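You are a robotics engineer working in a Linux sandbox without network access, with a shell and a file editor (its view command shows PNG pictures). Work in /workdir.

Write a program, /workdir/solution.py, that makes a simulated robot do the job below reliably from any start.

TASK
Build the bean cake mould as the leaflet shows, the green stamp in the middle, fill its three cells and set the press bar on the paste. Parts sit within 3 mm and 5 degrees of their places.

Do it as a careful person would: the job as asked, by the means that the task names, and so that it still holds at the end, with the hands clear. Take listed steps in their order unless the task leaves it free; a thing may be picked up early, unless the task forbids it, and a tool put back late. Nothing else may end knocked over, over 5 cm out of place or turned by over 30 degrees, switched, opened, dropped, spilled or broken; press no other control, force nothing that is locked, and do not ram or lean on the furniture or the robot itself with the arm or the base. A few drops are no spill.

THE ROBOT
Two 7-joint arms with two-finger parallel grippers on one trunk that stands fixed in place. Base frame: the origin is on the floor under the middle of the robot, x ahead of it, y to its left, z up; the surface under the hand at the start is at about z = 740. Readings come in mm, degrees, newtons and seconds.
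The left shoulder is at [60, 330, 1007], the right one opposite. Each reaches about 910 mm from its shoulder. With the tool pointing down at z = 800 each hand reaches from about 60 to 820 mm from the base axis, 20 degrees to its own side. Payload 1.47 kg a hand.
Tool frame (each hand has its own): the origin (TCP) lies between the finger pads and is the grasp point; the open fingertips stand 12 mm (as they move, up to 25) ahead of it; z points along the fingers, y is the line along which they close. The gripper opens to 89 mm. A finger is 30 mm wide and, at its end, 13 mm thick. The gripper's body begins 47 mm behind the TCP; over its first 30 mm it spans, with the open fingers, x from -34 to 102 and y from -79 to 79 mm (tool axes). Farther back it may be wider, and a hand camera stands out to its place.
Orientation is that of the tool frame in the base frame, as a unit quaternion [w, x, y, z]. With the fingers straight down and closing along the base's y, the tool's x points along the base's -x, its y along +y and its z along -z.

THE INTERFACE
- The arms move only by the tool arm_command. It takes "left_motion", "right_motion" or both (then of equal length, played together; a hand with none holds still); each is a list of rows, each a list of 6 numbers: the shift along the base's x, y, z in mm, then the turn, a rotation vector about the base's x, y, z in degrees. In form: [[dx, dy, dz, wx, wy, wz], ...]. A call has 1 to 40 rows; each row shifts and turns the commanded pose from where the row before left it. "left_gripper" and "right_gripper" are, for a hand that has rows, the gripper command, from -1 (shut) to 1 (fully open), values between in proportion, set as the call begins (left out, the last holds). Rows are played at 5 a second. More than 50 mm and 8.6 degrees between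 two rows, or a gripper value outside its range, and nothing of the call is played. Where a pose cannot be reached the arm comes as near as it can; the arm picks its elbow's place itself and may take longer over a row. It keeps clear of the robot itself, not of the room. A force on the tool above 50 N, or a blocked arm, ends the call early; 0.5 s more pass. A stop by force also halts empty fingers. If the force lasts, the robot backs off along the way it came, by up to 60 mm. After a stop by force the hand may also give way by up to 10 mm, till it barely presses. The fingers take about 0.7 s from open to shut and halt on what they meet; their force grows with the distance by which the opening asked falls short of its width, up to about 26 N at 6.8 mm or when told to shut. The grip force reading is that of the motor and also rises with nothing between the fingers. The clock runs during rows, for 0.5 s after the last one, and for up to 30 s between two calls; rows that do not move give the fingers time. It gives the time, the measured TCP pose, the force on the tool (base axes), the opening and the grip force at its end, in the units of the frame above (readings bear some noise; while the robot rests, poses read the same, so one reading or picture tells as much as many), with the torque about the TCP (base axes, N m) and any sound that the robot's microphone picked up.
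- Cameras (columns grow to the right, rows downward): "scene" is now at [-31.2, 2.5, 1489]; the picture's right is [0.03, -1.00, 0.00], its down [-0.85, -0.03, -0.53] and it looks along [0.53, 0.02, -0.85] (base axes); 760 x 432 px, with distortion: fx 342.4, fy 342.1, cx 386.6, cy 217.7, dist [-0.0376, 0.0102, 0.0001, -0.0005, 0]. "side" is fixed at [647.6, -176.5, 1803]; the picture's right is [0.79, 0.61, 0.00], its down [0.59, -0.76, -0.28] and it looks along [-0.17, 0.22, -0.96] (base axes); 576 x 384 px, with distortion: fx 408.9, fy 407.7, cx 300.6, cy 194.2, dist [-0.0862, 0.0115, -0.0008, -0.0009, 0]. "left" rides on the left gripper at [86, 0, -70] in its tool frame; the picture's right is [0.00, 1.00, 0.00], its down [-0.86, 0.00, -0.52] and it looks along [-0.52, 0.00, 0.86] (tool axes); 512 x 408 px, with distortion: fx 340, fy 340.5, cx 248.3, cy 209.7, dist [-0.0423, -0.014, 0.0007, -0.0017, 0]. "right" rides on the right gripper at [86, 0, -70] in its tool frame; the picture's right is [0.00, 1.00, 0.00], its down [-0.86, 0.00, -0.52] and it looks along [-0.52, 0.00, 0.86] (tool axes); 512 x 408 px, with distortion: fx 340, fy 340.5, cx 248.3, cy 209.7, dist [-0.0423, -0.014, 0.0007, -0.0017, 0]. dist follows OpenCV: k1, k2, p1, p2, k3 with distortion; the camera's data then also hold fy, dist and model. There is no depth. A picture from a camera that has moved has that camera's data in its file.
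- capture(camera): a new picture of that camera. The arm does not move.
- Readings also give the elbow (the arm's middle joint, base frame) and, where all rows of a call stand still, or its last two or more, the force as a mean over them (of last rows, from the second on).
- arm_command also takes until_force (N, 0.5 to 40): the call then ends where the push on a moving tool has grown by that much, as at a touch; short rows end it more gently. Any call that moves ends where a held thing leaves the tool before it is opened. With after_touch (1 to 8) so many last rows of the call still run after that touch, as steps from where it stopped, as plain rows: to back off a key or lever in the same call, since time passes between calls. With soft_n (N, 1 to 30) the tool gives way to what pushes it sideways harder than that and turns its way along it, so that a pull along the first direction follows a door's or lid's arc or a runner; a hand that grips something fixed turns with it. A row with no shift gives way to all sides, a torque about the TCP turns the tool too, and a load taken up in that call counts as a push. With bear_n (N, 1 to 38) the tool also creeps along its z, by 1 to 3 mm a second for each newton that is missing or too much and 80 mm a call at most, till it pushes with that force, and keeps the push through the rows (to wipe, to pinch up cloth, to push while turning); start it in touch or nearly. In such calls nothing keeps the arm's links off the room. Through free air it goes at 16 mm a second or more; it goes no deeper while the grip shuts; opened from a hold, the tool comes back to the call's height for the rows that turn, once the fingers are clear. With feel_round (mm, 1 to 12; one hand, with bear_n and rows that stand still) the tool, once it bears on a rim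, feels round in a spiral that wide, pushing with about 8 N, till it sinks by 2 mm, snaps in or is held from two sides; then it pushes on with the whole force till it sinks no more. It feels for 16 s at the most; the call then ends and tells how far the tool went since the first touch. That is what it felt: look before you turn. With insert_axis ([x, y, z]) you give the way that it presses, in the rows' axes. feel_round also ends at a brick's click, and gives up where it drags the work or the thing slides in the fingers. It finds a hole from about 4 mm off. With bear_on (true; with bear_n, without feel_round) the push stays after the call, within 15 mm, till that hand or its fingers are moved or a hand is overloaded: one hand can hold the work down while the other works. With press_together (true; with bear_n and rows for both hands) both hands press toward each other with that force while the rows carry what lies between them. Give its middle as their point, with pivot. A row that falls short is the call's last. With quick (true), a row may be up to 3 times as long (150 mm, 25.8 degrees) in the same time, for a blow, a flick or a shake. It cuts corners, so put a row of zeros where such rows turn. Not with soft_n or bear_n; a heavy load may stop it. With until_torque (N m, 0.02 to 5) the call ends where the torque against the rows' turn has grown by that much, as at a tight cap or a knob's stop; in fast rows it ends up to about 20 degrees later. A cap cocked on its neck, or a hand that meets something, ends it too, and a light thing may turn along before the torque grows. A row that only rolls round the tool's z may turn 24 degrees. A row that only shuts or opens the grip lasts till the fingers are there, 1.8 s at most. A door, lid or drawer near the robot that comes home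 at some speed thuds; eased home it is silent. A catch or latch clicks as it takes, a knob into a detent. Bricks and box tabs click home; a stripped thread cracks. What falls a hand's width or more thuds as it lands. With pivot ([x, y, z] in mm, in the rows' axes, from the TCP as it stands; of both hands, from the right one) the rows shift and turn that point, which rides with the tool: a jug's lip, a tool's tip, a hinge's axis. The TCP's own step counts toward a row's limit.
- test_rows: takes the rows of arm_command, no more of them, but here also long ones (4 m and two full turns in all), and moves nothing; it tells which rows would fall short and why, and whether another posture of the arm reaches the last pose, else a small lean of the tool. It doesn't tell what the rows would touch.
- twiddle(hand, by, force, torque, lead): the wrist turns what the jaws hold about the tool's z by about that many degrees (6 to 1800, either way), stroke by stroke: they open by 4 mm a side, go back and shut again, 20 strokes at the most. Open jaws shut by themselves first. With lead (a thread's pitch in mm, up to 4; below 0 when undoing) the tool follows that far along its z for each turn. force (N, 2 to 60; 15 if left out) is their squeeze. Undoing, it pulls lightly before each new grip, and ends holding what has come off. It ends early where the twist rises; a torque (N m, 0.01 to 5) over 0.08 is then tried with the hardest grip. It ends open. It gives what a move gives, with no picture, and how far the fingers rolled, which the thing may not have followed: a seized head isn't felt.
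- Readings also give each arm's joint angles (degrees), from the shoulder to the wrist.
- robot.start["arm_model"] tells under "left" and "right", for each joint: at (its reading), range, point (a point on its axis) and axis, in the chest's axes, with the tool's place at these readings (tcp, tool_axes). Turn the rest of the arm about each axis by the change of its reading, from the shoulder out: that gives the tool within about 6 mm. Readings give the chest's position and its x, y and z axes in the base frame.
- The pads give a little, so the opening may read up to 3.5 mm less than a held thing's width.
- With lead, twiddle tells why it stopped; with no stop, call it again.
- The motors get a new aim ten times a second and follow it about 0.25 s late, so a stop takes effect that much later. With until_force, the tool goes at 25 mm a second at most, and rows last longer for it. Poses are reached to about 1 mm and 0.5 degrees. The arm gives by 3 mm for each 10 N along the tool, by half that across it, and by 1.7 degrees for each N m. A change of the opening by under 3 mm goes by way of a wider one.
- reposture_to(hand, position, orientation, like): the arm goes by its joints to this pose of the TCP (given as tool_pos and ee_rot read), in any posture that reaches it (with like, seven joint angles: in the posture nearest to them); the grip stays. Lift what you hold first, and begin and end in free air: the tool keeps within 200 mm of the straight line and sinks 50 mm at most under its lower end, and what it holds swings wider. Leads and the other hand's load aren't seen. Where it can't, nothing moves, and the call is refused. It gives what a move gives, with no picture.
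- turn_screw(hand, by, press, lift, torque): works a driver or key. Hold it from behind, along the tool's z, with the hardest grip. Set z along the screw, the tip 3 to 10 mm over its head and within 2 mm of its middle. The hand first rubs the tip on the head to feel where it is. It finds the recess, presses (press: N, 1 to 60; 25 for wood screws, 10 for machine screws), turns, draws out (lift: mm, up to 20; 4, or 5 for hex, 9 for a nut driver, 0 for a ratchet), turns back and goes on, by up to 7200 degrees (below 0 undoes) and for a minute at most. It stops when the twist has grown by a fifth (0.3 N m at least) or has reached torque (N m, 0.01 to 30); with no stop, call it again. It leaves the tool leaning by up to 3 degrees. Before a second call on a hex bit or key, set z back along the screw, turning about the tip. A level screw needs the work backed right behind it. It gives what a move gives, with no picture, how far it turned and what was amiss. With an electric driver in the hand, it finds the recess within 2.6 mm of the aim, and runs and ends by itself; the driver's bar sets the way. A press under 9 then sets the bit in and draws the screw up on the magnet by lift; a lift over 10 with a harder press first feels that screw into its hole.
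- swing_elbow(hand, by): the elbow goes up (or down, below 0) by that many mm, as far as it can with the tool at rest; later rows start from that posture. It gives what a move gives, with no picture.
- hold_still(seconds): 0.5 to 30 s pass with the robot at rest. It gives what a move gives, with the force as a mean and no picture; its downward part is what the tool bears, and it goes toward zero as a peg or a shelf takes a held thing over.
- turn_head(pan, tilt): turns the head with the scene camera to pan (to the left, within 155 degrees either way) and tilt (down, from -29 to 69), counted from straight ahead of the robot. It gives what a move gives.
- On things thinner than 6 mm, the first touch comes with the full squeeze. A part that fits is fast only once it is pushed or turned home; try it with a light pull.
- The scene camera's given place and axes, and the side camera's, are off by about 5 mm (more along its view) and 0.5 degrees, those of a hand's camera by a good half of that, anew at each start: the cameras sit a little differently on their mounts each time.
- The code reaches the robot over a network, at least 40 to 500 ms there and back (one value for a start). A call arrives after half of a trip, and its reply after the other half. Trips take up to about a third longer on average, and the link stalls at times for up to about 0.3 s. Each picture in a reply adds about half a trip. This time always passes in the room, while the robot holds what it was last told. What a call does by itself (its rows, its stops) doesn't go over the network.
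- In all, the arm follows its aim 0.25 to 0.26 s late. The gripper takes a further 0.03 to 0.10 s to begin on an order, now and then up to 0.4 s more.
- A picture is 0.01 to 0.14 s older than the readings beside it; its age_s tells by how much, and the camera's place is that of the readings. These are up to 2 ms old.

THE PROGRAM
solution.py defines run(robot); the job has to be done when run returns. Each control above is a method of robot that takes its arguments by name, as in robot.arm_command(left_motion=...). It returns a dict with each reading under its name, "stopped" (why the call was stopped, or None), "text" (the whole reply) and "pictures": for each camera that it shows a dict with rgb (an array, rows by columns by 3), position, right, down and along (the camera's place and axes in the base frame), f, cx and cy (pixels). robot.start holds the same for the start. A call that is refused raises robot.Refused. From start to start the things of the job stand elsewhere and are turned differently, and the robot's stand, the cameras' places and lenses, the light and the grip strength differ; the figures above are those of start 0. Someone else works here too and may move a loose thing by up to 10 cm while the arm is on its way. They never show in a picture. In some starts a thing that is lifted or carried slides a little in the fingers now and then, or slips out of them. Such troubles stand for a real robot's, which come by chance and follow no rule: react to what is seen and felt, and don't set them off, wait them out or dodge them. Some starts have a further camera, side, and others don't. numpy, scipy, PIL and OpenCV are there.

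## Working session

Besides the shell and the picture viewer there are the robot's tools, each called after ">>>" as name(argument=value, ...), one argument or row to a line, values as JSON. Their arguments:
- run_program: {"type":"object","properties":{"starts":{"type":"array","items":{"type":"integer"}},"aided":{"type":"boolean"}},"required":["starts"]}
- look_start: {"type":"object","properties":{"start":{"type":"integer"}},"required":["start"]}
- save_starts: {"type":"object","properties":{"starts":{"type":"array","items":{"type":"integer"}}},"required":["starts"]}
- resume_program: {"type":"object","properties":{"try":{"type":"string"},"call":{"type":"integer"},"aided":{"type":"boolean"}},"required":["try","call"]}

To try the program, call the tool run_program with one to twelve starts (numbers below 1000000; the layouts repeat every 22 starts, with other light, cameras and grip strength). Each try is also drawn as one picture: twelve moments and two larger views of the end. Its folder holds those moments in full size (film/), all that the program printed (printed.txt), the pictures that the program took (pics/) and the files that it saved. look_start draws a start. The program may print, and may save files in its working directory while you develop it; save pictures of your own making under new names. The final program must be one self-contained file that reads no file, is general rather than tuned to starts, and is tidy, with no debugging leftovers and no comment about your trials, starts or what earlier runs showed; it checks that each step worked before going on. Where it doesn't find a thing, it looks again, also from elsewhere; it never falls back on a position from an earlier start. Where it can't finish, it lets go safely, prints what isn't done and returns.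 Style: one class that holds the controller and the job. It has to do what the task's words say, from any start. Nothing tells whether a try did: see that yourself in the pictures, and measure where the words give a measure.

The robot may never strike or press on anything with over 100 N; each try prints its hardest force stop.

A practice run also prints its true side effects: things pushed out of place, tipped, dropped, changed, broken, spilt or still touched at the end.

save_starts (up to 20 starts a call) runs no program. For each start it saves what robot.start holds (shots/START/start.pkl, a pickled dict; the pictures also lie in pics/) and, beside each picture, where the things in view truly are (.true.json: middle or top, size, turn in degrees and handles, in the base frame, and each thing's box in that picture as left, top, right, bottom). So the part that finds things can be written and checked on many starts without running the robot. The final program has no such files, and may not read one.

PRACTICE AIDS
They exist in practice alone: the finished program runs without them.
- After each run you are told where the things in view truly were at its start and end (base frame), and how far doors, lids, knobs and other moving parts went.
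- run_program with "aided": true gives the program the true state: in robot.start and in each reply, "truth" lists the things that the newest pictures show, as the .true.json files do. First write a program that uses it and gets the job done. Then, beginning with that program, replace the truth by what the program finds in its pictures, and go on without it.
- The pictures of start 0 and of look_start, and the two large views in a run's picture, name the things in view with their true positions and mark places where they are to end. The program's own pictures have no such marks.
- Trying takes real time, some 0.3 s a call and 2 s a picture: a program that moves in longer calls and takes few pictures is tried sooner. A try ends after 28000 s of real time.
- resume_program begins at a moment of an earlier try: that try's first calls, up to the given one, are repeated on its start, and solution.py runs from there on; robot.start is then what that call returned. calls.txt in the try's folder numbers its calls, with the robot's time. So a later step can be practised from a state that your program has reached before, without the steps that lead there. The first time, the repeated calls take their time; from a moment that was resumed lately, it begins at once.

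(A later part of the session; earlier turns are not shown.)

```bash
cd /workdir && sed -n 1,380p src/c_robot.py
```

```text
# ---------------------------------------------------------------- the controller and the job

CAMERA = shift(86.2, 0, -69.2) @ spin(y=-31.1) @ spin(z=90)
TRAVEL_Z = TABLE_Z + 210
MEETING_Z = TABLE_Z + 240
HOVER = 60.0
LOW_THINGS = 40.0
CARRY_GAP = 20
STAND_OFF = 150.0
ROOM = 4.0


class Unfinished(Exception):
    """The job cannot go on."""


class Setback(Exception):
    """A step did not work; the robot looks again and tries anew."""


def require(condition, reason):
    if not condition:
        raise Setback(reason)


class MouldBuilder:
    def __init__(self, robot):
        self.robot = robot
        self.state = robot.start
        self.arms = robot.start["arm_model"]
        self.chest = shift(*robot.start["chest position"])
        self.aim = {hand: self.tool(hand) for hand in SIDE}
        self.mount = {camera: np.eye(4) for camera in ("left", "right", "scene")}
        self.white = {}
        self.parked = set()
        self.board = None
        self.leaflet = None
        self.loose = []
        self.homes = []
        self.last_seen = {}
        self.holder = None
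        self.built = {}
        self.mould = SHAPES["board"]

    # ------------------------------------------------------------ moving

    def tool(self, hand):
        matrix = shift(*self.state[f"{hand}_tool_pos"])
        matrix[:3, :3] = Rotation.from_quat(np.roll(self.state[f"{hand}_ee_rot"], -1)).as_matrix()
        return matrix

    def opening(self, hand):
        return self.state[f"{hand}_opening"]

    def joints(self, hand):
        return np.array(self.state[f"{hand}_joint angles"])

    def posture(self, hand, target):
        return arm_posture(self.arms[hand], inv(self.chest) @ target)

    def play(self, hand, path, opening=None, **guards):
        """Run the tool through the poses, a row each; False if the robot stopped on the way."""
        if opening is not None:
            guards[f"{hand}_gripper"] = float(np.clip(2 * opening / FULL_OPENING - 1, -1, 1))
        for first in range(0, len(path), 40):
            poses = [self.aim[hand]] + path[first:first + 40]
            self.state = self.robot.arm_command(**{f"{hand}_motion": rows_between(poses)}, **guards)
            self.aim[hand] = poses[-1]
            if self.state["stopped"] or "out of reach" in self.state["text"]:
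                self.aim[hand] = nearest_on_path(poses, self.tool(hand))
                return False
        return True

    def move(self, hand, target, step=35.0, **options):
        return self.play(hand, straight_path(self.aim[hand], target, step), **options)

    def nudge(self, hand, x=0.0, y=0.0, z=0.0, **options):
        return self.move(hand, shift(x, y, z) @ self.aim[hand], **options)

    def set_opening(self, hand, opening):
        rows = 3 + int(abs(self.opening(hand) - opening) / 25)
        return self.play(hand, [self.aim[hand]] * rows, opening)

    def reposture(self, hand, target, splits=1, angles=None):
        """Go through free air to a pose, in the posture with the elbow high; a way that is refused is halved."""
        angles = self.posture(hand, target) if angles is None else angles
        orientation = np.roll(Rotation.from_matrix(target[:3, :3]).as_quat(), 1)
        like = {} if angles is None else {"like": angles.tolist()}
        try:
            self.state = self.robot.reposture_to(hand=hand, position=target[:3, 3].tolist(),
                                                 orientation=orientation.tolist(), **like)
        except self.robot.Refused:
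            if angles is None or not splits:
                return False
            middle = (angles + self.joints(hand)) / 2
            halfway = arm_forward(self.arms[hand], middle)[0]
            halfway[:3, 3] = (self.aim[hand] + target)[:3, 3] / 2
            return self.reposture(hand, halfway, splits - 1, middle) and self.reposture(hand, target, splits - 1, angles)
        arrived = norm(self.tool(hand)[:3, 3] - target[:3, 3]) < 3 and not self.state["stopped"]
        self.aim[hand] = target if arrived else self.tool(hand)
        return arrived

    def way_up(self, hand, start, height):
        """Poses from the start up to a height, as straight as the arm's reach allows."""
        inward = unit((self.chest[:3, 3] + (60, 330 * SIDE[hand], 0) - start[:3, 3]) * (1, 1, 0))
        way = [start]
        while way[-1][2, 3] < height - 1:
            above = shift(z=min(30, height - way[-1][2, 3])) @ way[-1]
            choices = (shift(*distance * inward) @ above for distance in range(0, 80, 10))
            way.append(next((one for one in choices if self.posture(hand, one) is not None), above))
        return way

    def back_from_leaflet(self, tool):
        return tool if self.board is None else shift(min(0.0, self.board[0, 3] + 80 - tool[0, 3])) @ tool

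    def travel(self, hand, target, opening=None):
        """Take the empty hand over everything on the table to a pose, the other hand out of its way."""
        if hand in self.parked:
            self.park("left" if hand == "right" else "right")
        self.parked.discard(hand)
        ways = [self.way_up(hand, end, TRAVEL_Z) for end in (self.aim[hand], target)]
        way_out, way_in = (way + [self.back_from_leaflet(way[-1])] for way in ways)
        way_in.reverse()
        if not (self.play(hand, path_through(way_out)) and self.reposture(hand, way_in[0])):
            return False
        return self.play(hand, path_through(way_in) or [target], opening)

    def park(self, hand):
        if hand not in self.parked:
            self.travel(hand, tool_pose((300, 520 * SIDE[hand], TABLE_Z + 300), 90 * SIDE[hand]))
            self.parked.add(hand)

    # ------------------------------------------------------------ looking

    def look(self, camera):
        picture = self.robot.capture(camera=camera)["pictures"][camera]
        given = shift(*picture["position"])
        given[:3, :3] = Rotation.from_matrix(np.array([picture[k] for k in ("right", "down", "along")]).T).as_matrix()
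        view = SimpleNamespace(rgb=picture["rgb"].astype(np.float32), given=given, pose=given @ self.mount[camera],
                               focal=np.array([picture["f"], picture.get("fy", picture["f"])]),
                               centre=np.array([picture["cx"], picture["cy"]]),
                               distortion=[float(k) for k in picture.get("dist", (0, 0, 0, 0))[:4]],
                               tool=given @ inv(CAMERA), hand=[])
        if camera in SIDE:
            view.hand = [(view.tool, finger_boxes(self.opening(camera)), 1.0)]
        white = white_of(view.rgb)
        self.white[camera] = white if white is not None else self.white.get(camera, np.full(3, 180.0))
        distance = (given[2, 3] - TABLE_Z - 15) / max(0.5, -given[2, 2])
        view.maps = colour_maps(view.rgb, self.white[camera], view.focal[0] / max(distance, 100))
        return view

    def look_from(self, hand, point, distance, heading, lean=0.0):
        """A picture of a point, in a list, from the first of some like poses that the arm reaches."""
        for (nearer, more_lean), turn in product(((1.0, 0), (0.92, 10), (0.85, 20), (0.8, 30)), (0, 25)):
            turned = tool_pose(point, heading + turn * SIDE[hand], lean + more_lean)
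            target = turned @ CAMERA @ shift(z=-distance * nearer) @ inv(CAMERA)
            target[:3, 3] -= turned[:3, :3] @ CAMERA[:3, 3]
            clear = self.clearance(hand_shape(FULL_OPENING), target) > 25 and target[2, 3] > TABLE_Z + POST_TOP + 35
            if clear and self.posture(hand, target) is not None and self.travel(hand, target, FULL_OPENING):
                return [self.look(hand)]
        return []

    def things(self, but=None):
        """Shape and pose of all that is known to stand on the table."""
        things = [(self.mould, self.board), (LEAFLET, self.leaflet)]
        things += [(SHAPES[part.kind], part.pose) for part in self.loose if part is not but]
        return [(shape, where) for shape, where in things if where is not None]

    def solids(self, but=None):
        return [(where, shape.boxes, -20.0 if shape is LEAFLET else 0.5) for shape, where in self.things(but)]

    def clearance(self, shape, where, but=None):
        return min([mapped(where, shape.points)[:, 2].min() - TABLE_Z + 3]
                   + [gap_between(shape, where, *thing) for thing in self.things(but)])

    def find_board(self):
        shape = SHAPES["board"]
        for pan, tilt in ((None, None), (0, 58), (25, 50), (-25, 50)):
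            if pan is not None:
                self.state = self.robot.turn_head(pan=pan, tilt=tilt)
            view = self.look("scene")
            fields = colour_fields([view], "wood")
            poses = table_poses([view], fields, shape, box((200, 850), 450, (TABLE_Z, TABLE_Z)), 10)
            for self.board in best_poses([view], fields, shape, poses, 1, 50, 0.6):
                return view
        raise Unfinished("the board was not found")

    def calibrate(self, hand):
        """Find how the hand's camera sits and where the board is, from four views of it that agree."""
        def unpack(values):
            return pose(values[:3], values[3:6]), self.board @ pose(values[6:9], values[9:])

        def misfit(values):
            mount, board = unpack(values)
            errors = [twist_of(inv(board) @ given @ mount @ local) / np.repeat([0.4, 0.15], 3) for given, local in seen]
            return np.r_[np.ravel(errors), values[:6] / (2, 2, 4, 0.4, 0.4, 0.4), values[8:11] / (0.5, 0.1, 0.1)]

        seen = []
        for distance, heading, lean in 4 * [(280, -5, 0), (290, 90, -15), (290, -100, 10), (270, 20, 10), (300, 180, -20)]:
            for view in self.look_from(hand, self.board[:3, 3] + (0, 0, BOARD_TOP), distance, SIDE[hand] * heading, lean):
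                where, support = self.fit_board([view], (10, 10, 10, 2, 2, 3), (21, 105))
                if support > 0.7:
                    seen = seen[-3:] + [(view.given, inv(view.pose) @ where)]
                    self.board = shift(*where[:2, 3], TABLE_Z) @ spin(z=yaw_of(where))
            if len(seen) == 4:
                fit = least_squares(misfit, np.zeros(12), loss="soft_l1")
                if np.abs(fit.fun).max() < 4:
                    self.mount[hand], self.board = unpack(fit.x)
                    return
        raise Unfinished(f"the {hand} camera did not find the board")

    def fit_board(self, views, spread, spans, solids=()):
        """The board's pose and support, searched ever wider round its last place."""
        where, support = None, 0.0
        for span in spans:
            guess = self.board
            if span > 30:
                poses = grid_poses(guess, guess, steps(span, 7), steps(span, 7), 0, 0, 0, steps(30, 3))
                guess, = best_poses(views, colour_fields(views, "wood"), self.mould, poses, 1, 50, -1)
            where, support = fit_near(views, self.mould, guess, solids, min(span, 21), 4, spread)
            if support > 0.6:
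                break
        return where, support

    def missing(self, kind):
        open_seats = [seat for index, seat in enumerate(SEATS) if seat.kind == kind and index not in self.built]
        return len(open_seats) - sum(part.kind == kind for part in self.loose)

    def note(self, kind, where):
        self.loose.append(SimpleNamespace(kind=kind, pose=where, failed=[]))

    def forget(self, part):
        self.loose = [other for other in self.loose if other is not part]

    def collect(self, views, zone):
        """Note the parts not yet known that stand upright in a zone of the table."""
        for kind in ("press bar", "rail", "slat", "paste", "red stamp", "green stamp", "black stamp"):
            if views and self.missing(kind) > 0:
                for where in find_parts(views, kind, zone, self.solids(), self.missing(kind)):
                    self.note(kind, where)

    def zone(self, x, y):
        return box(x, y, 0) + (*self.board[:2, 3], TABLE_Z)

    def survey(self):
        """Find the board, the leaflet and the parts that lie round them."""
        for hand in SIDE:
            self.park(hand)
        behind, beside = [self.find_board()], []
        for hand, side in SIDE.items():
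            self.calibrate(hand)
            middle = self.board[:3, 3] + (0, 0, 15)
            behind += self.look_from(hand, middle + (170, 0, 0), 380, -10 * side)
            self.leaflet = find_leaflet(behind, self.board)
            beside += self.look_from(hand, middle + (20, 310 * side, 0), 420, 15 * side, -12)
            beside += self.look_from(hand, middle + (190, 290 * side, 0), 400, 35 * side)
        self.collect(behind[1:] + beside, self.zone((-200, 380), 560))

    def look_round(self, point):
        """Pictures of a place from three sides; the board is measured anew if it is near."""
        hand, views = "left" if point[1] > 0 else "right", []
        for distance, heading, lean in ((300, 0, 0), (300, 90, -10), (300, -90, 0), (280, 45, 10), (280, 135, -25)):
            if len(views) < 3:
                views += self.look_from(hand, (*point[:2], TABLE_Z + 30), distance, heading * SIDE[hand], lean)
        if views and norm((point - self.board[:3, 3])[:2]) < 200:
            where, support = self.fit_board(views, (5, 5, 0.3, 0.05, 0.05, 3), (7, 105))
            self.board = where if support > 0.5 else self.board
        return views

    def seek(self, kind, last, views):
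        """Note a part that lies in any way round a pose; a doubtful find is looked at from above itself."""
        shape = SHAPES[kind]
        for look_closer in (True, False):
            last = find_fallen(views, shape, last, self.things()) if views else None
            if last is None:
                return
            if confirmed(views, shape, last, self.solids()):
                return self.note(kind, last)
            if look_closer:
                views = self.look_round(mapped(last, shape.middle))

    def look_again(self, point):
        """Check the loose parts round a place, and seek those that are no longer where they were."""
        views = self.look_round(point)
        near = [part for part in self.loose if norm((part.pose[:3, 3] - point)[:2]) < 120]
        lost = [part for part in near if not self.refind(part, views, 4)] if views else []
        for part in lost:
            self.forget(part)
        for part in lost:
            self.last_seen[part.kind] = part.pose[:3, 3]
            self.seek(part.kind, part.pose, views)

    def search(self, kind):
        """Look for a missing part round its last place, then all over the table; yields after each place."""
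        places = [self.board[:3, 3] + (x, y, 0) for x, y in product((0, 200), (300, -300, 0, 480, -480))]
        if kind in self.last_seen:
            places[:0] = [self.last_seen[kind] + (x, y, 0) for x, y in ((130, 0), (0, 140), (0, -140), (-100, 0))]
        for x, y, _ in places:
            views = self.look_round(np.array([x, y, TABLE_Z]))
            self.collect(views, box(170, 170, 0) + (x, y, TABLE_Z))
            if self.missing(kind) > 0:
                self.seek(kind, shift(x, y, TABLE_Z), views)
            yield False

    # ------------------------------------------------------------ planning

    def effort(self, part, hand, grip, target=None):
        """The cost of taking a part, or of setting it at a target (infinite without reach or room); the wrist's roll."""
        cost = 0.0
        if target is None:
            tool, shape, rise = part.pose @ grip.take, hand_shape(grip.opening), HOVER
            poses = [tool @ shift(z=-back) for back in (0, 15, 35, HOVER)]
            poses += [shift(z=40) @ poses[0], shift(z=40) @ poses[-1]]
            cost += grip.cost + max(0.0, -SIDE[hand] * part.pose[1, 3]) / 5
            cost += sum(15 * abs(tool[:3, 1] @ old[:3, 1]) * (tool[:3, 2] @ old[:3, 2]) ** 8 for old in part.failed)
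        else:
            tool, shape, rise = target @ grip.hold, hand_shape(grip.release), 85
            poses = [shift(z=up) @ tool for up in (0, 15, 35, HOVER)]
        angles = self.posture(hand, tool) if tool[2, 2] < -0.45 else None
        if angles is None or self.posture(hand, shift(z=rise) @ tool) is None:
            return np.inf, 0.0
        room = ROOM
        for one in poses:
            room = min(room, self.clearance(shape, one, part))
            if room < 0.5:
                return np.inf, 0.0
        return cost + abs(angles[2]) / 5 + max(0, 55 - angles[3]) / 3 + 5 * (ROOM - room), angles[6]

    def plan(self, part, seat, best):
        """The handiest way to take a part and seat it, if it is better than the best so far."""
        for grip, hand in product(sorted(GRIPS[part.kind], key=lambda one: one.cost), SIDE):
            if grip.cost + max(0.0, -SIDE[hand] * part.pose[1, 3]) / 5 < best.cost:
                taking, roll = self.effort(part, hand, grip)
                for place in (seat.pose @ spin(z=turn) for turn in seat.turns if taking < best.cost):
                    setting, end_roll = self.effort(part, hand, grip, self.board @ place)
                    cost = taking + setting + abs(roll - end_roll) / 20
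                    if cost < best.cost:
                        best = make_job(part, hand, grip, cost, place, seat.sink)
        return best

    def plan_rescue(self, part, seat):
        """For a part that cannot be seated as it lies: to set it down upright first, or to pass it to the other hand."""
        def feasible(jobs):
            return sorted((job for job in jobs if job.cost < np.inf), key=lambda job: job.cost)

        takes = feasible(make_job(part, hand, grip, self.effort(part, hand, grip)[0])
                         for grip, hand in product(ANY_GRIPS[part.kind], SIDE))
        for job in takes:
            if job.grip.hold[2, 2] < -0.8 and self.free_place(job) is not None:
                return job
        seats = feasible(make_job(part, hand, grip, grip.cost + self.effort(part, hand, grip, self.board @ place)[0],
                                  place, seat.sink)
                         for grip, hand, place in product(GRIPS[part.kind], SIDE, (seat.pose @ spin(z=t) for t in seat.turns))
                         if takes and not grip.cant)
        for helper, job in sorted(product(takes, seats), key=lambda pair: pair[0].cost + pair[1].cost):
            job.meeting = self.meeting(helper, job) if helper.hand != job.hand else None
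            if job.meeting is not None:
                job.helper = helper
                return job
        return None

    def meeting(self, helper, job):
        """A pose over the board at which the part can pass from the helper's hand to the other, or None."""
        first, second = (hand_shape(one.grip.opening) for one in (helper, job))
        for back, other_back in ((0, 0), (20, 0), (0, 20), (45, 0), (0, 45)):
            if gap_between(first, helper.grip.hold @ shift(z=-back), second, job.grip.hold @ shift(z=-other_back)) < 4:
                return None
        across = unit(helper.grip.hold[:3, 2] - job.grip.hold[:3, 2])
        facing_pose = np.eye(4)
        facing_pose[:3, :3] = Rotation.align_vectors([(0, -SIDE[helper.hand], 0)], [across])[0].as_matrix()
        best, least = None, np.inf
        for turn in range(0, 360, 20):
            where = shift(*self.board[:2, 3], MEETING_Z) @ spin(y=turn) @ facing_pose
            postures = [self.posture(one.hand, where @ one.grip.hold @ shift(z=-back))
                        for one in (helper, job) for back in (0, STAND_OFF)]
            if all(angles is not None for angles in postures):
                strain = np.abs(np.array(postures)[:, [2, 4, 6]] * (2, 1, 1)).max()
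                if strain < least and min(self.clearance(first, where @ one.grip.hold) for one in (helper, job)) > 20:
```

```bash
cd /workdir && sed -n 381,760p src/c_robot.py
```

```text
                    best, least = where, strain
        return best

    def free_place(self, job):
        """A pose for the held part, upright, at a free place of the table where a part stood before; or None."""
        part = job.part
        homes = sorted(self.homes[::-1], key=lambda home: home.kind != part.kind)
        for home, turn in product(homes, (0, 180, 90, 270, 45, 225, 135, 315)):
            target = shift(*home.pose[:2, 3], TABLE_Z) @ spin(z=yaw_of(home.pose) + turn)
            if (self.clearance(SHAPES[part.kind], shift(z=10) @ target, part) > 10
                    and self.effort(part, job.hand, job.grip, target)[0] < 20):
                return target
        return None

    # ------------------------------------------------------------ taking a part

    def refind(self, part, views, span):
        """Measure a loose part anew; False if it is no longer near its place."""
        where, support = fit_near(views, SHAPES[part.kind], part.pose, self.solids(part), span, 6)
        found = support > (0.52 if len(views) == 1 else 0.62)
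        part.pose = where if found else part.pose
        return found

    def take(self, job):
        """Grip a loose part where it lies."""
        part = job.part
        above = part.pose @ job.grip.take @ shift(z=-HOVER)
        require(self.travel(job.hand, above, job.grip.opening), "the hand did not get there")
        self.grasp(job)
        if tilt_of(part.pose) < 2 and part.pose[2, 3] < TABLE_Z + 2.5:
            self.homes.append(SimpleNamespace(kind=part.kind, pose=part.pose))
        job.origin = part.pose
        self.forget(part)

    def grasp(self, job):
        """Bring the open fingers round the part, looking again on the way, and close them."""
        hand, part, grip = job.hand, job.part, job.grip
        for back, span in ((25, 8), (0, 3), (0, 3), (0, 3)):
            require(job.helper or self.refind(part, [self.look(hand)], span), "it is no longer there")
            target = part.pose @ grip.take @ shift(z=-back)
            if (np.abs(twist_of(inv(target) @ self.tool(hand))) < (1.5, 1, 1.2, 1.5, 2, 1)).all():
                break
            miss = (self.aim[hand] - self.tool(hand))[:3, 3]
            if not self.move(hand, shift(*miss / 2) @ target, until_force=5):
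                require(back == 0 and norm((self.tool(hand) - target)[:3, 3]) < 2.2, "the hand met something")
                self.move(hand, self.tool(hand) @ shift(z=-1))
                break
        self.set_opening(hand, grip.width - (4.5 if part.kind == "paste" else 9))
        require(self.holds(job), "the fingers missed it")
        if not grip.cant:
            job.held[[0, 2], 3] = (inv(self.tool(hand)) @ part.pose)[[0, 2], 3]
        self.holder = job

    def hand_over(self, job):
        """The helper takes the part as it lies and holds it out; the job's hand takes it by its upper side."""
        helper, hand = job.helper, job.hand
        self.take(helper)
        self.carry(helper, job.meeting)
        self.measure_held(helper)
        self.move(helper.hand, job.meeting @ inv(helper.held), 15)
        self.measure_held(helper)
        job.part.pose, job.origin = self.tool(helper.hand) @ helper.held, None
        self.parked.discard(hand)
        tool = job.part.pose @ job.grip.take
        require(self.reposture(hand, tool @ shift(z=-STAND_OFF), splits=2)
                and self.move(hand, tool @ shift(z=-HOVER), opening=job.grip.opening), "the hand did not get there")
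        self.measure_held(helper)
        job.part.pose = self.tool(helper.hand) @ helper.held
        self.grasp(job)
        self.withdraw(helper, STAND_OFF)
        self.park(helper.hand)

    def withdraw(self, job, distance):
        self.set_opening(job.hand, max(job.grip.opening, self.opening(job.hand)))
        self.move(job.hand, self.aim[job.hand] @ shift(z=-distance), 15)

    def holds(self, job):
        return -3.8 < self.opening(job.hand) - job.grip.width < 3

    def route(self, hand, points, heights, stations, wait=0.0):
        """Poses along the stations (tool poses), as low as the points that ride with the tool allow.

        After waiting for a share of the way, the tool turns as it would if the joints went straight to their goal.
        """
        arm, now, goal = self.arms[hand], self.joints(hand), self.posture(hand, stations[-1])
        places = np.array([one[:3, 3] for one in stations])
        lengths = np.cumsum([0] + [norm(span) + 1e-6 for span in np.diff(places, axis=0)])
        count = int(max(lengths[-1] / 15, 0 if goal is None else np.abs(goal - now).max() / 6 / (1 - wait))) + 2
        turn, poses = turn_of(inv(stations[0]) @ stations[-1]), []
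        for share in np.linspace(0, 1, count):
            turned = max(0.0, (share - wait) / (1 - wait))
            by_joints = goal is not None and 0 < turned < 1
            one = arm_forward(arm, now + turned * (goal - now))[0] if by_joints else stations[0] @ spin(*turned * turn)
            one[:3, 3] = [np.interp(share * lengths[-1], lengths, column) for column in places.T]
            riding = mapped(one, points)
            one[2, 3] += max(0.0, np.max(np.maximum(heights(riding), TABLE_Z + LOW_THINGS) + CARRY_GAP - riding[:, 2]))
            poses.append(one)
        needed = np.array([one[2, 3] for one in poses])
        for index, one in enumerate(poses):
            one[2, 3] = np.max(needed - 14 * np.abs(np.arange(count) - index))
        return poses

    def carry(self, job, target):
        """Lift the held part, take it by the lowest route over the other things and stop above a target pose."""
        def risk(poses):
            return sum((one[2, 3] - TABLE_Z) ** 2 + 50000 * (self.posture(hand, one) is None) for one in poses)

        hand, start, end = job.hand, self.aim[job.hand], target @ inv(job.held)
        points = np.r_[mapped(job.held, SHAPES[job.part.kind].points), hand_shape(job.grip.release).points]
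        heights = height_map(self.things(), self.board[:3, 3], CARRY_GAP)
        lifted = self.way_up(hand, start, self.route(hand, points, heights, [start, start])[0][2, 3])
        behind_post = self.board @ shift(np.sign((inv(self.board) @ start)[0, 3]) * POST_X, -85, start[2, 3] - TABLE_Z)
        back = self.back_from_leaflet(lifted[-1])
        detours = ([], [back], [shift(y=70 * np.sign(start[1, 3] - self.board[1, 3])) @ back], [behind_post])
        route = min((self.route(hand, points, heights, [lifted[-1], *detour, end], wait)
                     for detour, wait in product(detours, (0.0, 0.35))), key=risk)
        require(self.play(hand, path_through(lifted + route[:1], 15)) and self.holds(job), "it was not lifted")
        rows = rows_between(route[::-(len(route) // 40 + 1)][::-1])
        if "short" in self.robot.test_rows(**{f"{hand}_motion": rows})["text"]:
            level = max(TABLE_Z + POST_TOP + 120, *(one[2, 3] + 50 for one in route))
            if self.play(hand, path_through(self.way_up(hand, self.aim[hand], level), 15)):
                if self.reposture(hand, shift(z=level - route[-1][2, 3]) @ route[-1]):
                    route = route[-1:]
        arrived = self.play(hand, path_through([self.aim[hand]] + route, 25))
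        require(arrived and self.holds(job), "it was not carried over")

    def put_down(self, job):
        """Take the held part to a free place, upright, or else back to where it was."""
        require(self.holds(job), "it slipped out")
        target = self.free_place(job)
        target = job.origin if target is None else target
        if target is not None:
            self.carry(job, target)
            self.measure_held(job)
            self.move(job.hand, shift(z=10) @ target @ inv(job.held), 15, until_force=4)

    def lower(self, job):
        """Lower the held part until it rests on something."""
        lowest = mapped(self.tool(job.hand) @ job.held, SHAPES[job.part.kind].points)[:, 2].min()
        if self.holds(job):
            self.nudge(job.hand, z=TABLE_Z - 4 - lowest, step=3, until_force=4)

    # ------------------------------------------------------------ seating a part

    def measure_held(self, job):
        """Find how the part sits in the hand; gives the picture."""
        require(self.holds(job), "it slipped out")
        view, shape = self.look(job.hand), SHAPES[job.part.kind]
        spread, guess = (3, 0.5, 3, 0.1, 3, 0.3), view.tool @ job.held
        mould = [(self.board, self.mould.boxes, -0.5)]
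        fits = [fit_edges([view], shape, guess, view.tool, spread, mould, reaches)
                for reaches in ((1.0, 0.8, 0.5, 0.5), (2.5, 1.5, 0.8, 0.5, 0.5))]
        if likeliest(fits, guess)[1] < 0.85:
            slides = grid_poses(guess, view.tool, steps(8, 4), 0, (0, 4, 8), 0, steps(8, 8), 0)
            fits += [fit_edges([view], shape, slid, view.tool, spread, mould, (2.5, 1.5, 0.8, 0.5)) for slid in slides]
        where, support = likeliest(fits, guess)
        if support > 0.7:
            job.held = inv(view.tool) @ where
        return view

    def measure(self, job):
        """Find in one picture how the part sits in the hand and where the board is."""
        view = self.measure_held(job)
        require(self.follow_board(view, SHAPES[job.part.kind], view.tool @ job.held), "the board is not where it was")

    def follow_board(self, view, shape, where):
        """Measure the board in a picture that also shows a part; False if it is not found."""
        part, spread = [(where, shape.boxes, 1.0)], (1, 1, 0.3, 0.05, 0.05, 0.3)
        board, support = fit_edges([view], self.mould, self.board, self.board, spread, part, (3, 1.5, 0.8, 0.5, 0.5))
        if support < 0.5:
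            board, support = self.fit_board([view], (5, 5, 0.3, 0.05, 0.05, 3), (7, 21, 105), part)
        if support >= 0.5:
            self.board = board
        return support >= 0.5

    def seat_error(self, job):
        return twist_of(inv(self.board @ job.seat) @ self.tool(job.hand) @ job.held)

    def bring(self, job, height, step=15):
        """Move the held part to a height over its seat, allowing for how the arm misses its aim."""
        hand = job.hand
        target = shift(*job.miss[:2]) @ self.board @ job.seat @ shift(z=height) @ inv(job.held)
        if self.move(hand, target, step, until_force=6):
            job.miss += 0.6 * ((self.aim[hand] - self.tool(hand))[:3, 3] - job.miss)
        require(self.holds(job), "it slipped out")

    def insert(self, job):
        """Lower the held part into its seat under a force guard, feeling round where it meets the rim."""
        hand, paste = job.hand, job.part.kind == "paste"
        job.miss = (self.aim[hand] - self.tool(hand))[:3, 3]
        self.measure(job)
        self.bring(job, job.sink + 15)
        self.measure(job)
        for attempt in range(4):
            self.bring(job, job.sink + 3)
            self.measure(job)
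            self.bring(job, job.sink + 1)
            self.bring(job, -3, step=3)
            self.measure(job)
            if self.seat_error(job)[2] > 1.5 and not paste:
                self.play(hand, [self.aim[hand]] * 5, bear_n=6, feel_round=3, insert_axis=[0, 0, -1])
                self.aim[hand] = self.tool(hand)
                self.measure(job)
            if self.seat_error(job)[2] < 2.2:
                return self.centre(job) if paste else None
        raise Setback("it does not go in")

    def centre(self, job):
        """Set a block down again until it lies in the middle of its wide cell."""
        for attempt in range(5):
            if norm(self.seat_error(job)[:2]) < 1.0:
                break
            self.nudge(job.hand, z=self.tool(job.hand)[2, 3] - self.aim[job.hand][2, 3] + 2)
            self.bring(job, 2)
            self.bring(job, -1, step=2)

    def release(self, job):
        job.part.pose = self.tool(job.hand) @ job.held
        self.loose.append(job.part)
        self.holder = None
        self.set_opening(job.hand, job.grip.release)
        self.nudge(job.hand, z=HOVER, step=15)

    def check_seat(self, job):
        """Measure the part that was let go, at the height that the arm felt."""
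        shape, view = SHAPES[job.part.kind], self.look(job.hand)
        require(self.follow_board(view, shape, job.part.pose), "the board is not where it was")
        seat = self.board @ job.seat
        slips = (0, -3, 3) if job.part.kind == "paste" else 0
        guesses = grid_poses(seat, seat, slips, slips, 0, 0, 0, 0)
        where, support = best_fit([view], shape, guesses, (2, 2, 0.1, 0.1, 0.1, 2), self.solids(job.part), (2.5, 1.5, 0.8, 0.5))
        require(support > 0.52, "it is not seen in its seat")
        job.part.pose = where

    def seated(self, seat, where, slack=0.0):
        """The pose on the board of a part that sits in a seat; None if it does not."""
        for place in (seat.pose @ spin(z=turn) for turn in seat.turns):
            error = twist_of(inv(self.board @ place) @ where)
            if (np.array([norm(error[:2]), abs(error[2]), norm(error[3:])]) < np.array([seat.play, 2, 3]) + slack).all():
                return place @ shift(*error[:2]) @ spin(z=error[5])
        return None

    def record(self, index, place):
        """Note a seat as built, with its part's pose on the board, or as open."""
        self.built = {i: at for i, at in {**self.built, index: place}.items() if at is not None}
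        self.mould = joined_shape(SHAPES["board"], [(SHAPES[SEATS[i].kind], at) for i, at in self.built.items()])

    def accept(self, index):
        """Whether a seat is built; it counts as built once a part is seen to sit in it."""
        for part in self.loose:
            place = self.seated(SEATS[index], part.pose) if part.kind == SEATS[index].kind else None
            if place is not None:
                self.forget(part)
                self.record(index, place)
        return index in self.built

    def inspect(self, index, views):
        """Count a seat as open again if its part has plainly left it."""
        seat, place = SEATS[index], self.built[index]
        self.record(index, None)
        where, support = fit_near(views, SHAPES[seat.kind], self.board @ place, self.solids(), 4, 6)
        if support < 0.35:
            self.seek(seat.kind, self.board @ place, views)
        elif support > 0.7 and self.seated(seat, where, slack=0.6) is None:
            self.note(seat.kind, where)
        else:
            self.record(index, place)

    # ------------------------------------------------------------ the job

    def on_board(self, part):
        return box_distance(np.array([box(150, 80, 200)]), mapped(inv(self.board) @ part.pose, SHAPES[part.kind].points)) < 0

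    def choose(self, seat):
        """The next trip for a seat. A part that lies on the board comes first; one that no hand can take is sought anew."""
        for searched_everywhere in chain([False], self.search(seat.kind), [True]):
            if self.missing(seat.kind) > 0 and not searched_everywhere:
                continue
            parts = sorted((part for part in self.loose if part.kind == seat.kind), key=lambda part: part.pose[0, 3])
            parts, job = [part for part in parts if self.on_board(part)] or parts, make_job()
            for part in parts:
                job = self.plan(part, seat, job)
            if job.part:
                return job
            for part in parts:
                job = self.plan_rescue(part, seat)
                if job:
                    return job
                self.forget(part)
        raise Unfinished(f"no {seat.kind} was found that a hand can take")

    def let_go(self):
        """Set down whatever a hand holds, at a free place if it can get there."""
        if self.holder:
            with suppress(Setback):
                self.put_down(self.holder)
            self.lower(self.holder)
            self.release(self.holder)

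    def recover(self, job):
        """Free the hands after a setback and find out where the part is."""
        holder, part = self.holder, job.part
        part.failed.append(part.pose @ (job.helper or job).grip.take)
        for one in (job, job.helper):
            if one and one is not holder and one.hand not in self.parked:
                self.withdraw(one, STAND_OFF if holder else 35)
                if holder:
                    self.park(one.hand)
        self.let_go()
        self.look_again(mapped(part.pose, SHAPES[part.kind].middle))

    def work(self, job):
        if job.helper:
            self.hand_over(job)
        else:
            self.take(job)
        if job.seat is None:
            self.put_down(job)
            self.lower(job)
            self.release(job)
            self.look_again(job.part.pose[:3, 3])
        else:
            self.carry(job, self.board @ job.seat)
            self.insert(job)
            self.release(job)
            self.check_seat(job)

    def fill(self, index):
        attempts = 0
        while not self.accept(index):
            attempts += 1
            if attempts > 12:
                raise Unfinished(f"the {SEATS[index].kind} could not be seated")
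            job = self.choose(SEATS[index])
            try:
                self.work(job)
            except Setback as setback:
                print(f"The {job.part.kind} is tried again: {setback}.")
                self.recover(job)

    def build(self, layer):
        """Fill the seats of one step of the leaflet, then look the whole step over."""
        for attempt in range(3):
            for index in layer:
                self.fill(index)
            views = self.look_round(self.board[:3, 3])
            for index in layer if views else ():
                self.inspect(index, views)
            if all(index in self.built for index in layer):
                return
        raise Unfinished("a part does not stay in its seat")

    def run(self):
        try:
            self.survey()
            for layer in LAYERS:
                self.build(layer)
        except (Unfinished, self.robot.Refused) as reason:
            open_seats = ", ".join(seat.kind for index, seat in enumerate(SEATS) if index not in self.built)
            print(f"Stopped because {reason}. Not seated: {open_seats}.")
            with suppress(self.robot.Refused):
                self.let_go()
        for hand in SIDE:
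            self.park(hand)


def run(robot):
    MouldBuilder(robot).run()
```

```bash
cd /workdir && cat src/z_dev.py && cat sm.py && ls && ls runs 2>/dev/null | tail -5
```

```text
# ---- development hooks (not part of the final program)
import pickle, time, traceback, copy
np.set_printoptions(precision=1, suppress=True, linewidth=220)
LOG = open('log.txt', 'w')
BRIEF = open('brief.txt', 'w')
def log(*a):
    print(*a, file=LOG, flush=True)
def brief(*a, end='\n'):
    print(*a, file=BRIEF, flush=True, end=end)
def r(x, n=1):
    return ' '.join(f'{v:.{n}f}' for v in np.ravel(x))
CALLS = [0]
DROP, DROP_ROWS, DROP_TILT, DROP_RISE, SEED = {}, (4, 26), False, 0, 0
TRUTH = {}
class Spy:
    def __init__(self, robot):
        self._r = robot; self.start = robot.start; self.Refused = robot.Refused
    def __getattr__(self, name):
        f = getattr(self._r, name)
        def g(**k):
            CALLS[0] += 1
            try:
                out = f(**k)
            except self.Refused as e:
                log(f'  #{CALLS[0]} {name} REFUSED', str(e)[:150]); raise
            if name == 'test_rows':
                if 'short' in out['text']: log(f'  #{CALLS[0]} test_rows', out['text'][:200])
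            elif name != 'capture':
                t = out['text']
                if out.get('stopped') and 'as much as was asked' not in t or 'out of reach' in t or 'sound' in t.lower() or 'heard' in t:
                    log(f'  #{CALLS[0]} {name}:', ' | '.join(l for l in t.split('\n') if not l.startswith(('left_', 'right_', 'chest', 'head', 'time', 'left joints allow', 'right joints allow')))[:330])
            if out.get('truth') is not None: TRUTH['last'] = out['truth']
            return out
        return g
_fit = fit_edges
FITS = []
def fit_edges(views, shape, guess, *a, **k):
    out = _fit(views, shape, guess, *a, **k)
    FITS.append((shape, out[1]))
    return out
class Dev(MouldBuilder):
    nview = 0
    def look(self, camera):
        v = super().look(camera)
        c = copy.copy(v); c.maps = None; c.rgb = cv2.imencode('.png', v.rgb.astype(np.uint8))[1]; c.white = self.white[camera]
        c.camera = camera; c.call = CALLS[0]; c.board = self.board; c.built = dict(self.built); c.loose = [(p.kind, p.pose) for p in self.loose]
        c.leaflet = self.leaflet; c.truth = TRUTH.get('last'); c.caller = traceback.extract_stack()[-2].name
        j = getattr(self, 'job', None)
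        j = self.holder or j
        c.job = j and dict(kind=j.part.kind, held=j.held.copy(), seat=j.seat, pose=j.part.pose, sink=j.sink, hold=j.grip.hold, take=j.grip.take)
        if c.caller == 'measure_held' and traceback.extract_stack()[-4].name == 'measure': c.caller = 'measure'
        if c.caller == 'grasp': c.caller = 'take'
        c.aim = self.aim.get(camera); c.opening = self.opening(camera) if camera in SIDE else 0
        with open('views.pkl', 'ab') as f: pickle.dump(c, f)
        self.nview += 1; self.lastview = v; self.lastview_caller = c.caller
        return v
    def tag(self): return f'#{CALLS[0]} v{self.nview - 1}'
    def survey(self):
        super().survey()
        log('survey', self.tag(), 'board', r(twist_of(self.board)), 'missing', [k for k in GRIPS if self.missing(k)], 'leaflet', self.leaflet is not None and r(twist_of(self.leaflet), 0))
    def search(self, kind):
        for _ in super().search(kind):
            log(' SEARCH', self.tag(), kind, [r(twist_of(p.pose), 0) for p in self.loose if p.kind == kind]); yield
    def plan_rescue(self, part, seat):
        t = time.process_time(); job = super().plan_rescue(part, seat)
        log(' RESCUE', 'none' if job is None else 'handover' if job.helper else 'putdown', f'{time.process_time() - t:.0f}s')
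        return job
    def take(self, job):
        self.job = job; g = job.grip
        t = job.part.pose @ g.take
        log(f'TAKE {job.part.kind} {job.hand} {self.tag()} t={self.state["time_s"]:.0f} at', r(twist_of(job.part.pose)[[0, 1, 2, 5]], 0), 'cost', r(job.cost), 'tilt', r(180 - tilt_of(g.hold), 0), 'cant', g.cant, 'cam', r(yaw_of(t), 0), 'tool tilt', r(180 - tilt_of(t), 0))
        super().take(job)
        log('  took True', self.tag(), 'open', self.opening(job.hand), 'held', r(twist_of(job.held @ g.hold)))
        self.countdown = None
        n = len(self.built)
        if n not in self.dropped and self.rng.random() < DROP.get(job.part.kind.split()[-1], 0):
            self.countdown = int(self.rng.integers(*DROP_ROWS))
        self.dropped.add(n)
    countdown = None
    def play(self, hand, path, opening=None, **guards):
        if self.countdown is None or not self.holder or opening is not None: return super().play(hand, path, opening, **guards)
        if self.countdown >= len(path) and not guards:
            self.countdown -= len(path); return super().play(hand, path, opening, **guards)
        n, self.countdown = self.countdown, None
        if not guards: super().play(hand, path[:n])
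        if DROP_TILT:
            for k in range(8):
                t = shift(z=DROP_RISE) @ self.aim[hand] @ (spin(y=self.rng.uniform(40, 100) * self.rng.choice([-1, 1])) if self.holder.grip.width > 20 else spin(x=self.rng.uniform(15, 40) * self.rng.choice([-1, 1])))
                if self.posture(hand, t) is not None and self.clearance(hand_shape(60), t) > 10:
                    self.nudge(hand, z=DROP_RISE); self.move(hand, t); break
        w = self.holder.grip.width
        log('  DROP', r((self.tool(hand) @ self.holder.held)[2, 3] - 740, 0))
        self.set_opening(hand, w + 25); self.set_opening(hand, w - 9)
        return False
    def hand_over(self, job):
        super().hand_over(job); self.job = job
        log('  HANDED', self.tag(), job.hand, 'open', self.opening(job.hand), 'held', r(twist_of(job.held @ job.grip.hold)))
    def measure_held(self, job):
        FITS.clear(); v = super().measure_held(job)
        if traceback.extract_stack()[-2].name != 'measure': log('  inhand', self.tag(), r(twist_of(job.held @ job.grip.hold)), f'sup {max(f[1] for f in FITS):.2f}')
        return v
    def refind(self, part, views, span):
        before = part.pose; FITS.clear()
        ok = super().refind(part, views, span)
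        log('  refind' if len(views) == 1 else '  recheck', ok, r(twist_of(inv(before) @ part.pose)[[0, 1, 2, 5]]), 'sup', r(max([f[1] for f in FITS], default=0), 2))
        return ok
    def measure(self, job):
        FITS.clear(); b = self.board
        try: super().measure(job)
        finally:
          if FITS:
            sh = SHAPES[job.part.kind]
            log('  meas', self.tag(), 'off', r(twist_of(inv(self.board @ job.seat) @ self.lastview.tool @ job.held)), '| held', r(twist_of(job.held @ job.grip.hold)),
                f'sup {max(f[1] for f in FITS if f[0] is sh):.2f}x{sum(f[0] is sh for f in FITS)}', '| board', r(twist_of(inv(b) @ self.board)[[0, 1, 2, 5]]), f'{FITS[-1][1]:.2f}',
                '| land', r(twist_of(inv(self.aim[job.hand]) @ self.lastview.tool)[[0, 1, 2, 5]]), 'F', r(self.state[job.hand + '_wrist_force'], 0))
    def centre(self, job):
        n = CALLS[0]; super().centre(job); log('  centred', CALLS[0] - n, r(self.seat_error(job)))
    def accept(self, index):
        was = index in self.built
        ok = super().accept(index)
        seat = SEATS[index]
        if ok and not was: log('  SEATED', self.tag(), r((inv(seat.pose) @ self.built[index])[:2, 3]), 'sup', r(max([f[1] for f in FITS[-1:]], default=0), 2)); self.lastview_caller = ''
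        elif not ok and self.lastview_caller == 'check_seat' and self.job.seat is not None: log('  NOT SEATED', self.tag(), r(twist_of(inv(self.board @ self.job.seat) @ self.job.part.pose)))
        return ok
    def inspect(self, index, views):
        at = self.built[index]; seat = SEATS[index]; self.record(index, None)
        w, s = fit_near(views, SHAPES[seat.kind], self.board @ at, self.solids(), 4, 6); self.record(index, at)
        super().inspect(index, views)
        place = min((seat.pose @ spin(z=t) for t in seat.turns), key=lambda p: norm(turn_of(inv(p) @ at)))
        log('  inspect' if index in self.built else '  UNSEATED', self.tag(), index, len(views), f'sup {s:.2f}', r(twist_of(inv(self.board @ place) @ w)))
    def recover(self, job):
        import sys
        h = self.holder; self.countdown = None
        last = self.tool(h.hand) @ h.held if h else job.part.pose
        log(f'  SETBACK {sys.exc_info()[1]}', self.tag(), 'last', r(last[:3, 3] - (0, 0, 740), 0), 'board', r((inv(self.board) @ last)[:2, 3], 0))
        super().recover(job)
        self.found(job, last)
    def work(self, job):
        self.before = list(self.loose)
        super().work(job)
        if job.seat is None: self.found(job, job.part.pose)
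    def found(self, job, last):
        mine = [q for q in self.loose if q is job.part or (q.kind == job.part.kind and not any(q is o for o in self.before))]
        p = mine[0].pose if mine else None; T = ''
        if TRUTH.get('last'):
            key = {'green': 'ring', 'red': 'flower', 'black': 'lattice', 'press': 'press'}.get(job.part.kind.split()[0], job.part.kind)
            c = [t for t in TRUTH['last'] if key in t['name'] and 'tray' not in t['name'] and not any(norm(mapped(q.pose, SHAPES[q.kind].middle) - t['centre']) < 12 for q in self.loose if not any(q is m for m in mine))
                 and not any(norm(mapped(self.board @ w, SHAPES[SEATS[i].kind].middle) - t['centre']) < 6 for i, w in self.built.items() if SEATS[i].kind == job.part.kind)]
            if c:
                t = min(c, key=lambda t: norm(np.array(t['centre'])[:2] - last[:2, 3])); T = f"true {r(np.array(t['centre']) - (0, 0, 740), 0)} yaw {t['yaw']:.0f} tilt {t['tilt']}"
        log('  FOUND', self.tag(), 'none' if p is None else f"{r(mapped(p, SHAPES[job.part.kind].middle) - (0, 0, 740), 0)} yaw {yaw_of(p):.0f} tilt {tilt_of(p):.0f}", T)
    def run(self):
        self.rng = np.random.default_rng(int(abs(sum(self.state['left_tool_pos'] + self.state['right_tool_pos']) * 10)) + SEED); self.dropped = set()
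        try:
            super().run()
        except Exception:
            log('CRASH', traceback.format_exc()[-700:]); raise
        v = self.look('scene')
        if len(self.built) < len(SEATS): log('UNFINISHED')
print = lambda *a, _p=print, **k: _p(*a, **k) if k or 'again' not in str(a[0]) else None
def run(robot):
    Dev(Spy(robot)).run()
# sm.py RUNGLOB : one line per try, plus the odd events
import sys,glob,re,numpy as np
for d in sorted(glob.glob('/workdir/runs/'+sys.argv[1])):
    L=open(d+'/log.txt').read().split('\n'); out=[]; cur=''
    for l in L:
        s=l.strip()
        if s.startswith('TAKE'):
            w=s.split(); k=w[1]; hand=[x for x in w if x in('left','right')][0]; v=[x for x in w if re.match(r'v\d',x)][0]
            m=re.search(r'tilt (\d+) cant (-?\d+)',s); cur=f'{k}{hand[0].upper()}{v}'+(f'/l{m[1]}' if m[1]!='0' else '')+(f'/c{m[2]}' if m[2]!='0' else '')+':'; out.append(cur); h0=None; n=0
        elif s.startswith('centred'): out.append('c'+s.split()[1]) if int(s.split()[1])>6 else 0
        elif 'left the tool' in s or s.endswith('heard: thud'): pass
        elif s.startswith('inhand'): out.append('ih!'+s[7:]) if float(s.split()[-1])<0.7 else 0
        elif s.startswith('HANDED'): out.append('HANDED'); h0=np.array(s.split('held')[1].split(),float)
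        elif s.startswith('SETBACK'): out.append('<'+re.sub(r' #\d+','',s[8:]).replace('it was ','').replace('it is ','')+'>')
        elif s.startswith('FOUND'):
            m=re.match(r'FOUND #\d+ (v\d+) (-?\d+ -?\d+ -?\d+) yaw (-?\d+) tilt (\d+) true (-?\d+ -?\d+ -?\d+) yaw (-?\d+) tilt (\d+)',s)
            if m:
                a,b=(np.array(m[i].split(),float) for i in (2,5)); e=np.linalg.norm((a-b)[:2]); dt=min(abs(int(m[4])-int(m[7])),abs(180-int(m[4])-int(m[7])) if 'paste' in cur else 999)
                out.append(f'[{m[1]} {m[5]} t{m[7]}]' if e<3.5 and dt<5 and abs(a-b)[2]<9 else '[BAD '+s[6:]+']')
            else: out.append('[BAD '+s[6:]+']')
        elif s.startswith('took False'): out.append('NOTAKE')
        elif s.startswith('took True'): h0=np.array(s.split('held')[1].split(),float)
        elif s.startswith('meas'):
            h=np.array(s.split('| held')[1].split('sup')[0].split(),float); n+=1
            if h0 is not None and (abs(h-h0)[[0,2,4]]>2.2).any(): out.append('SLIDE(%s %.0f,%.0f,%.0f)'%(s.split()[2],*(h-h0)[[0,2,4]]))
            h0=h
            sup=float(s.split('sup ')[1][:4]); bs=float(s.split('| land')[0].split()[-1])
            if sup<0.7: out.append(f'sup{sup}@{s.split()[2]}')
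            if bs<0.55: out.append(f'bsup{bs}@{s.split()[2]}')
        elif 'first touch' in s: out.append('feel!') if 'it sank' not in s else 0
        elif s.startswith('SEATED'): out.append(f'ok{n};' if n>5 else 'ok;')
        elif s.startswith(('inspect','meas','refind','recheck','searched','survey')) or not s:
            if s.startswith('survey') and ('missing []' not in s or 'False' in s): out.append(s[s.index('missing'):])
        else: out.append('<'+s[:170]+'>')
    t=' '.join(out)
    t=re.sub(r'(\w+)([LR])v\d+[/lc\-0-9]*: ok;',lambda m:m[1][0],t)
    print(d.split('/')[-1],t,'\n')
__pycache__
brief.txt
calib8.npy
calib_all.pkl
carry.pkl
cases.pkl
chk.py
col.py
col2.py
dev.py
e.py
ed.py
fb.py
ff.py
ff2.py
fp.py
fs.py
fs2.py
held.pkl
lg.sh
load.py
mk.sh
mkcases.py
mkheld.py
mksurv.py
mont.py
o1.txt
o2.txt
off.py
overview.txt
pics
plot.py
runs
shots
show.py
sm.py
solution.py
src
src_bak1
src_bak2
src_bak3
start0
surv.pkl
t1.py
t10.py
t11.py
t12.py
t13.py
t14.py
t15.py
t16.py
t17.py
t18.py
t19.py
t2.py
t20.py
t21.py
t22.py
t23.py
t24.py
t25.py
t26.py
t27.py
t3.py
t4.py
t5.py
t6.py
t7.py
t8.py
t9.py
tf.py
tf2.py
tf3.py
th.py
th_out.pkl
ts.py
tv.py
v1.py
x1.py
xbase.py
020_start48
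020_start49
020_start50
020_start51
020_start52
```

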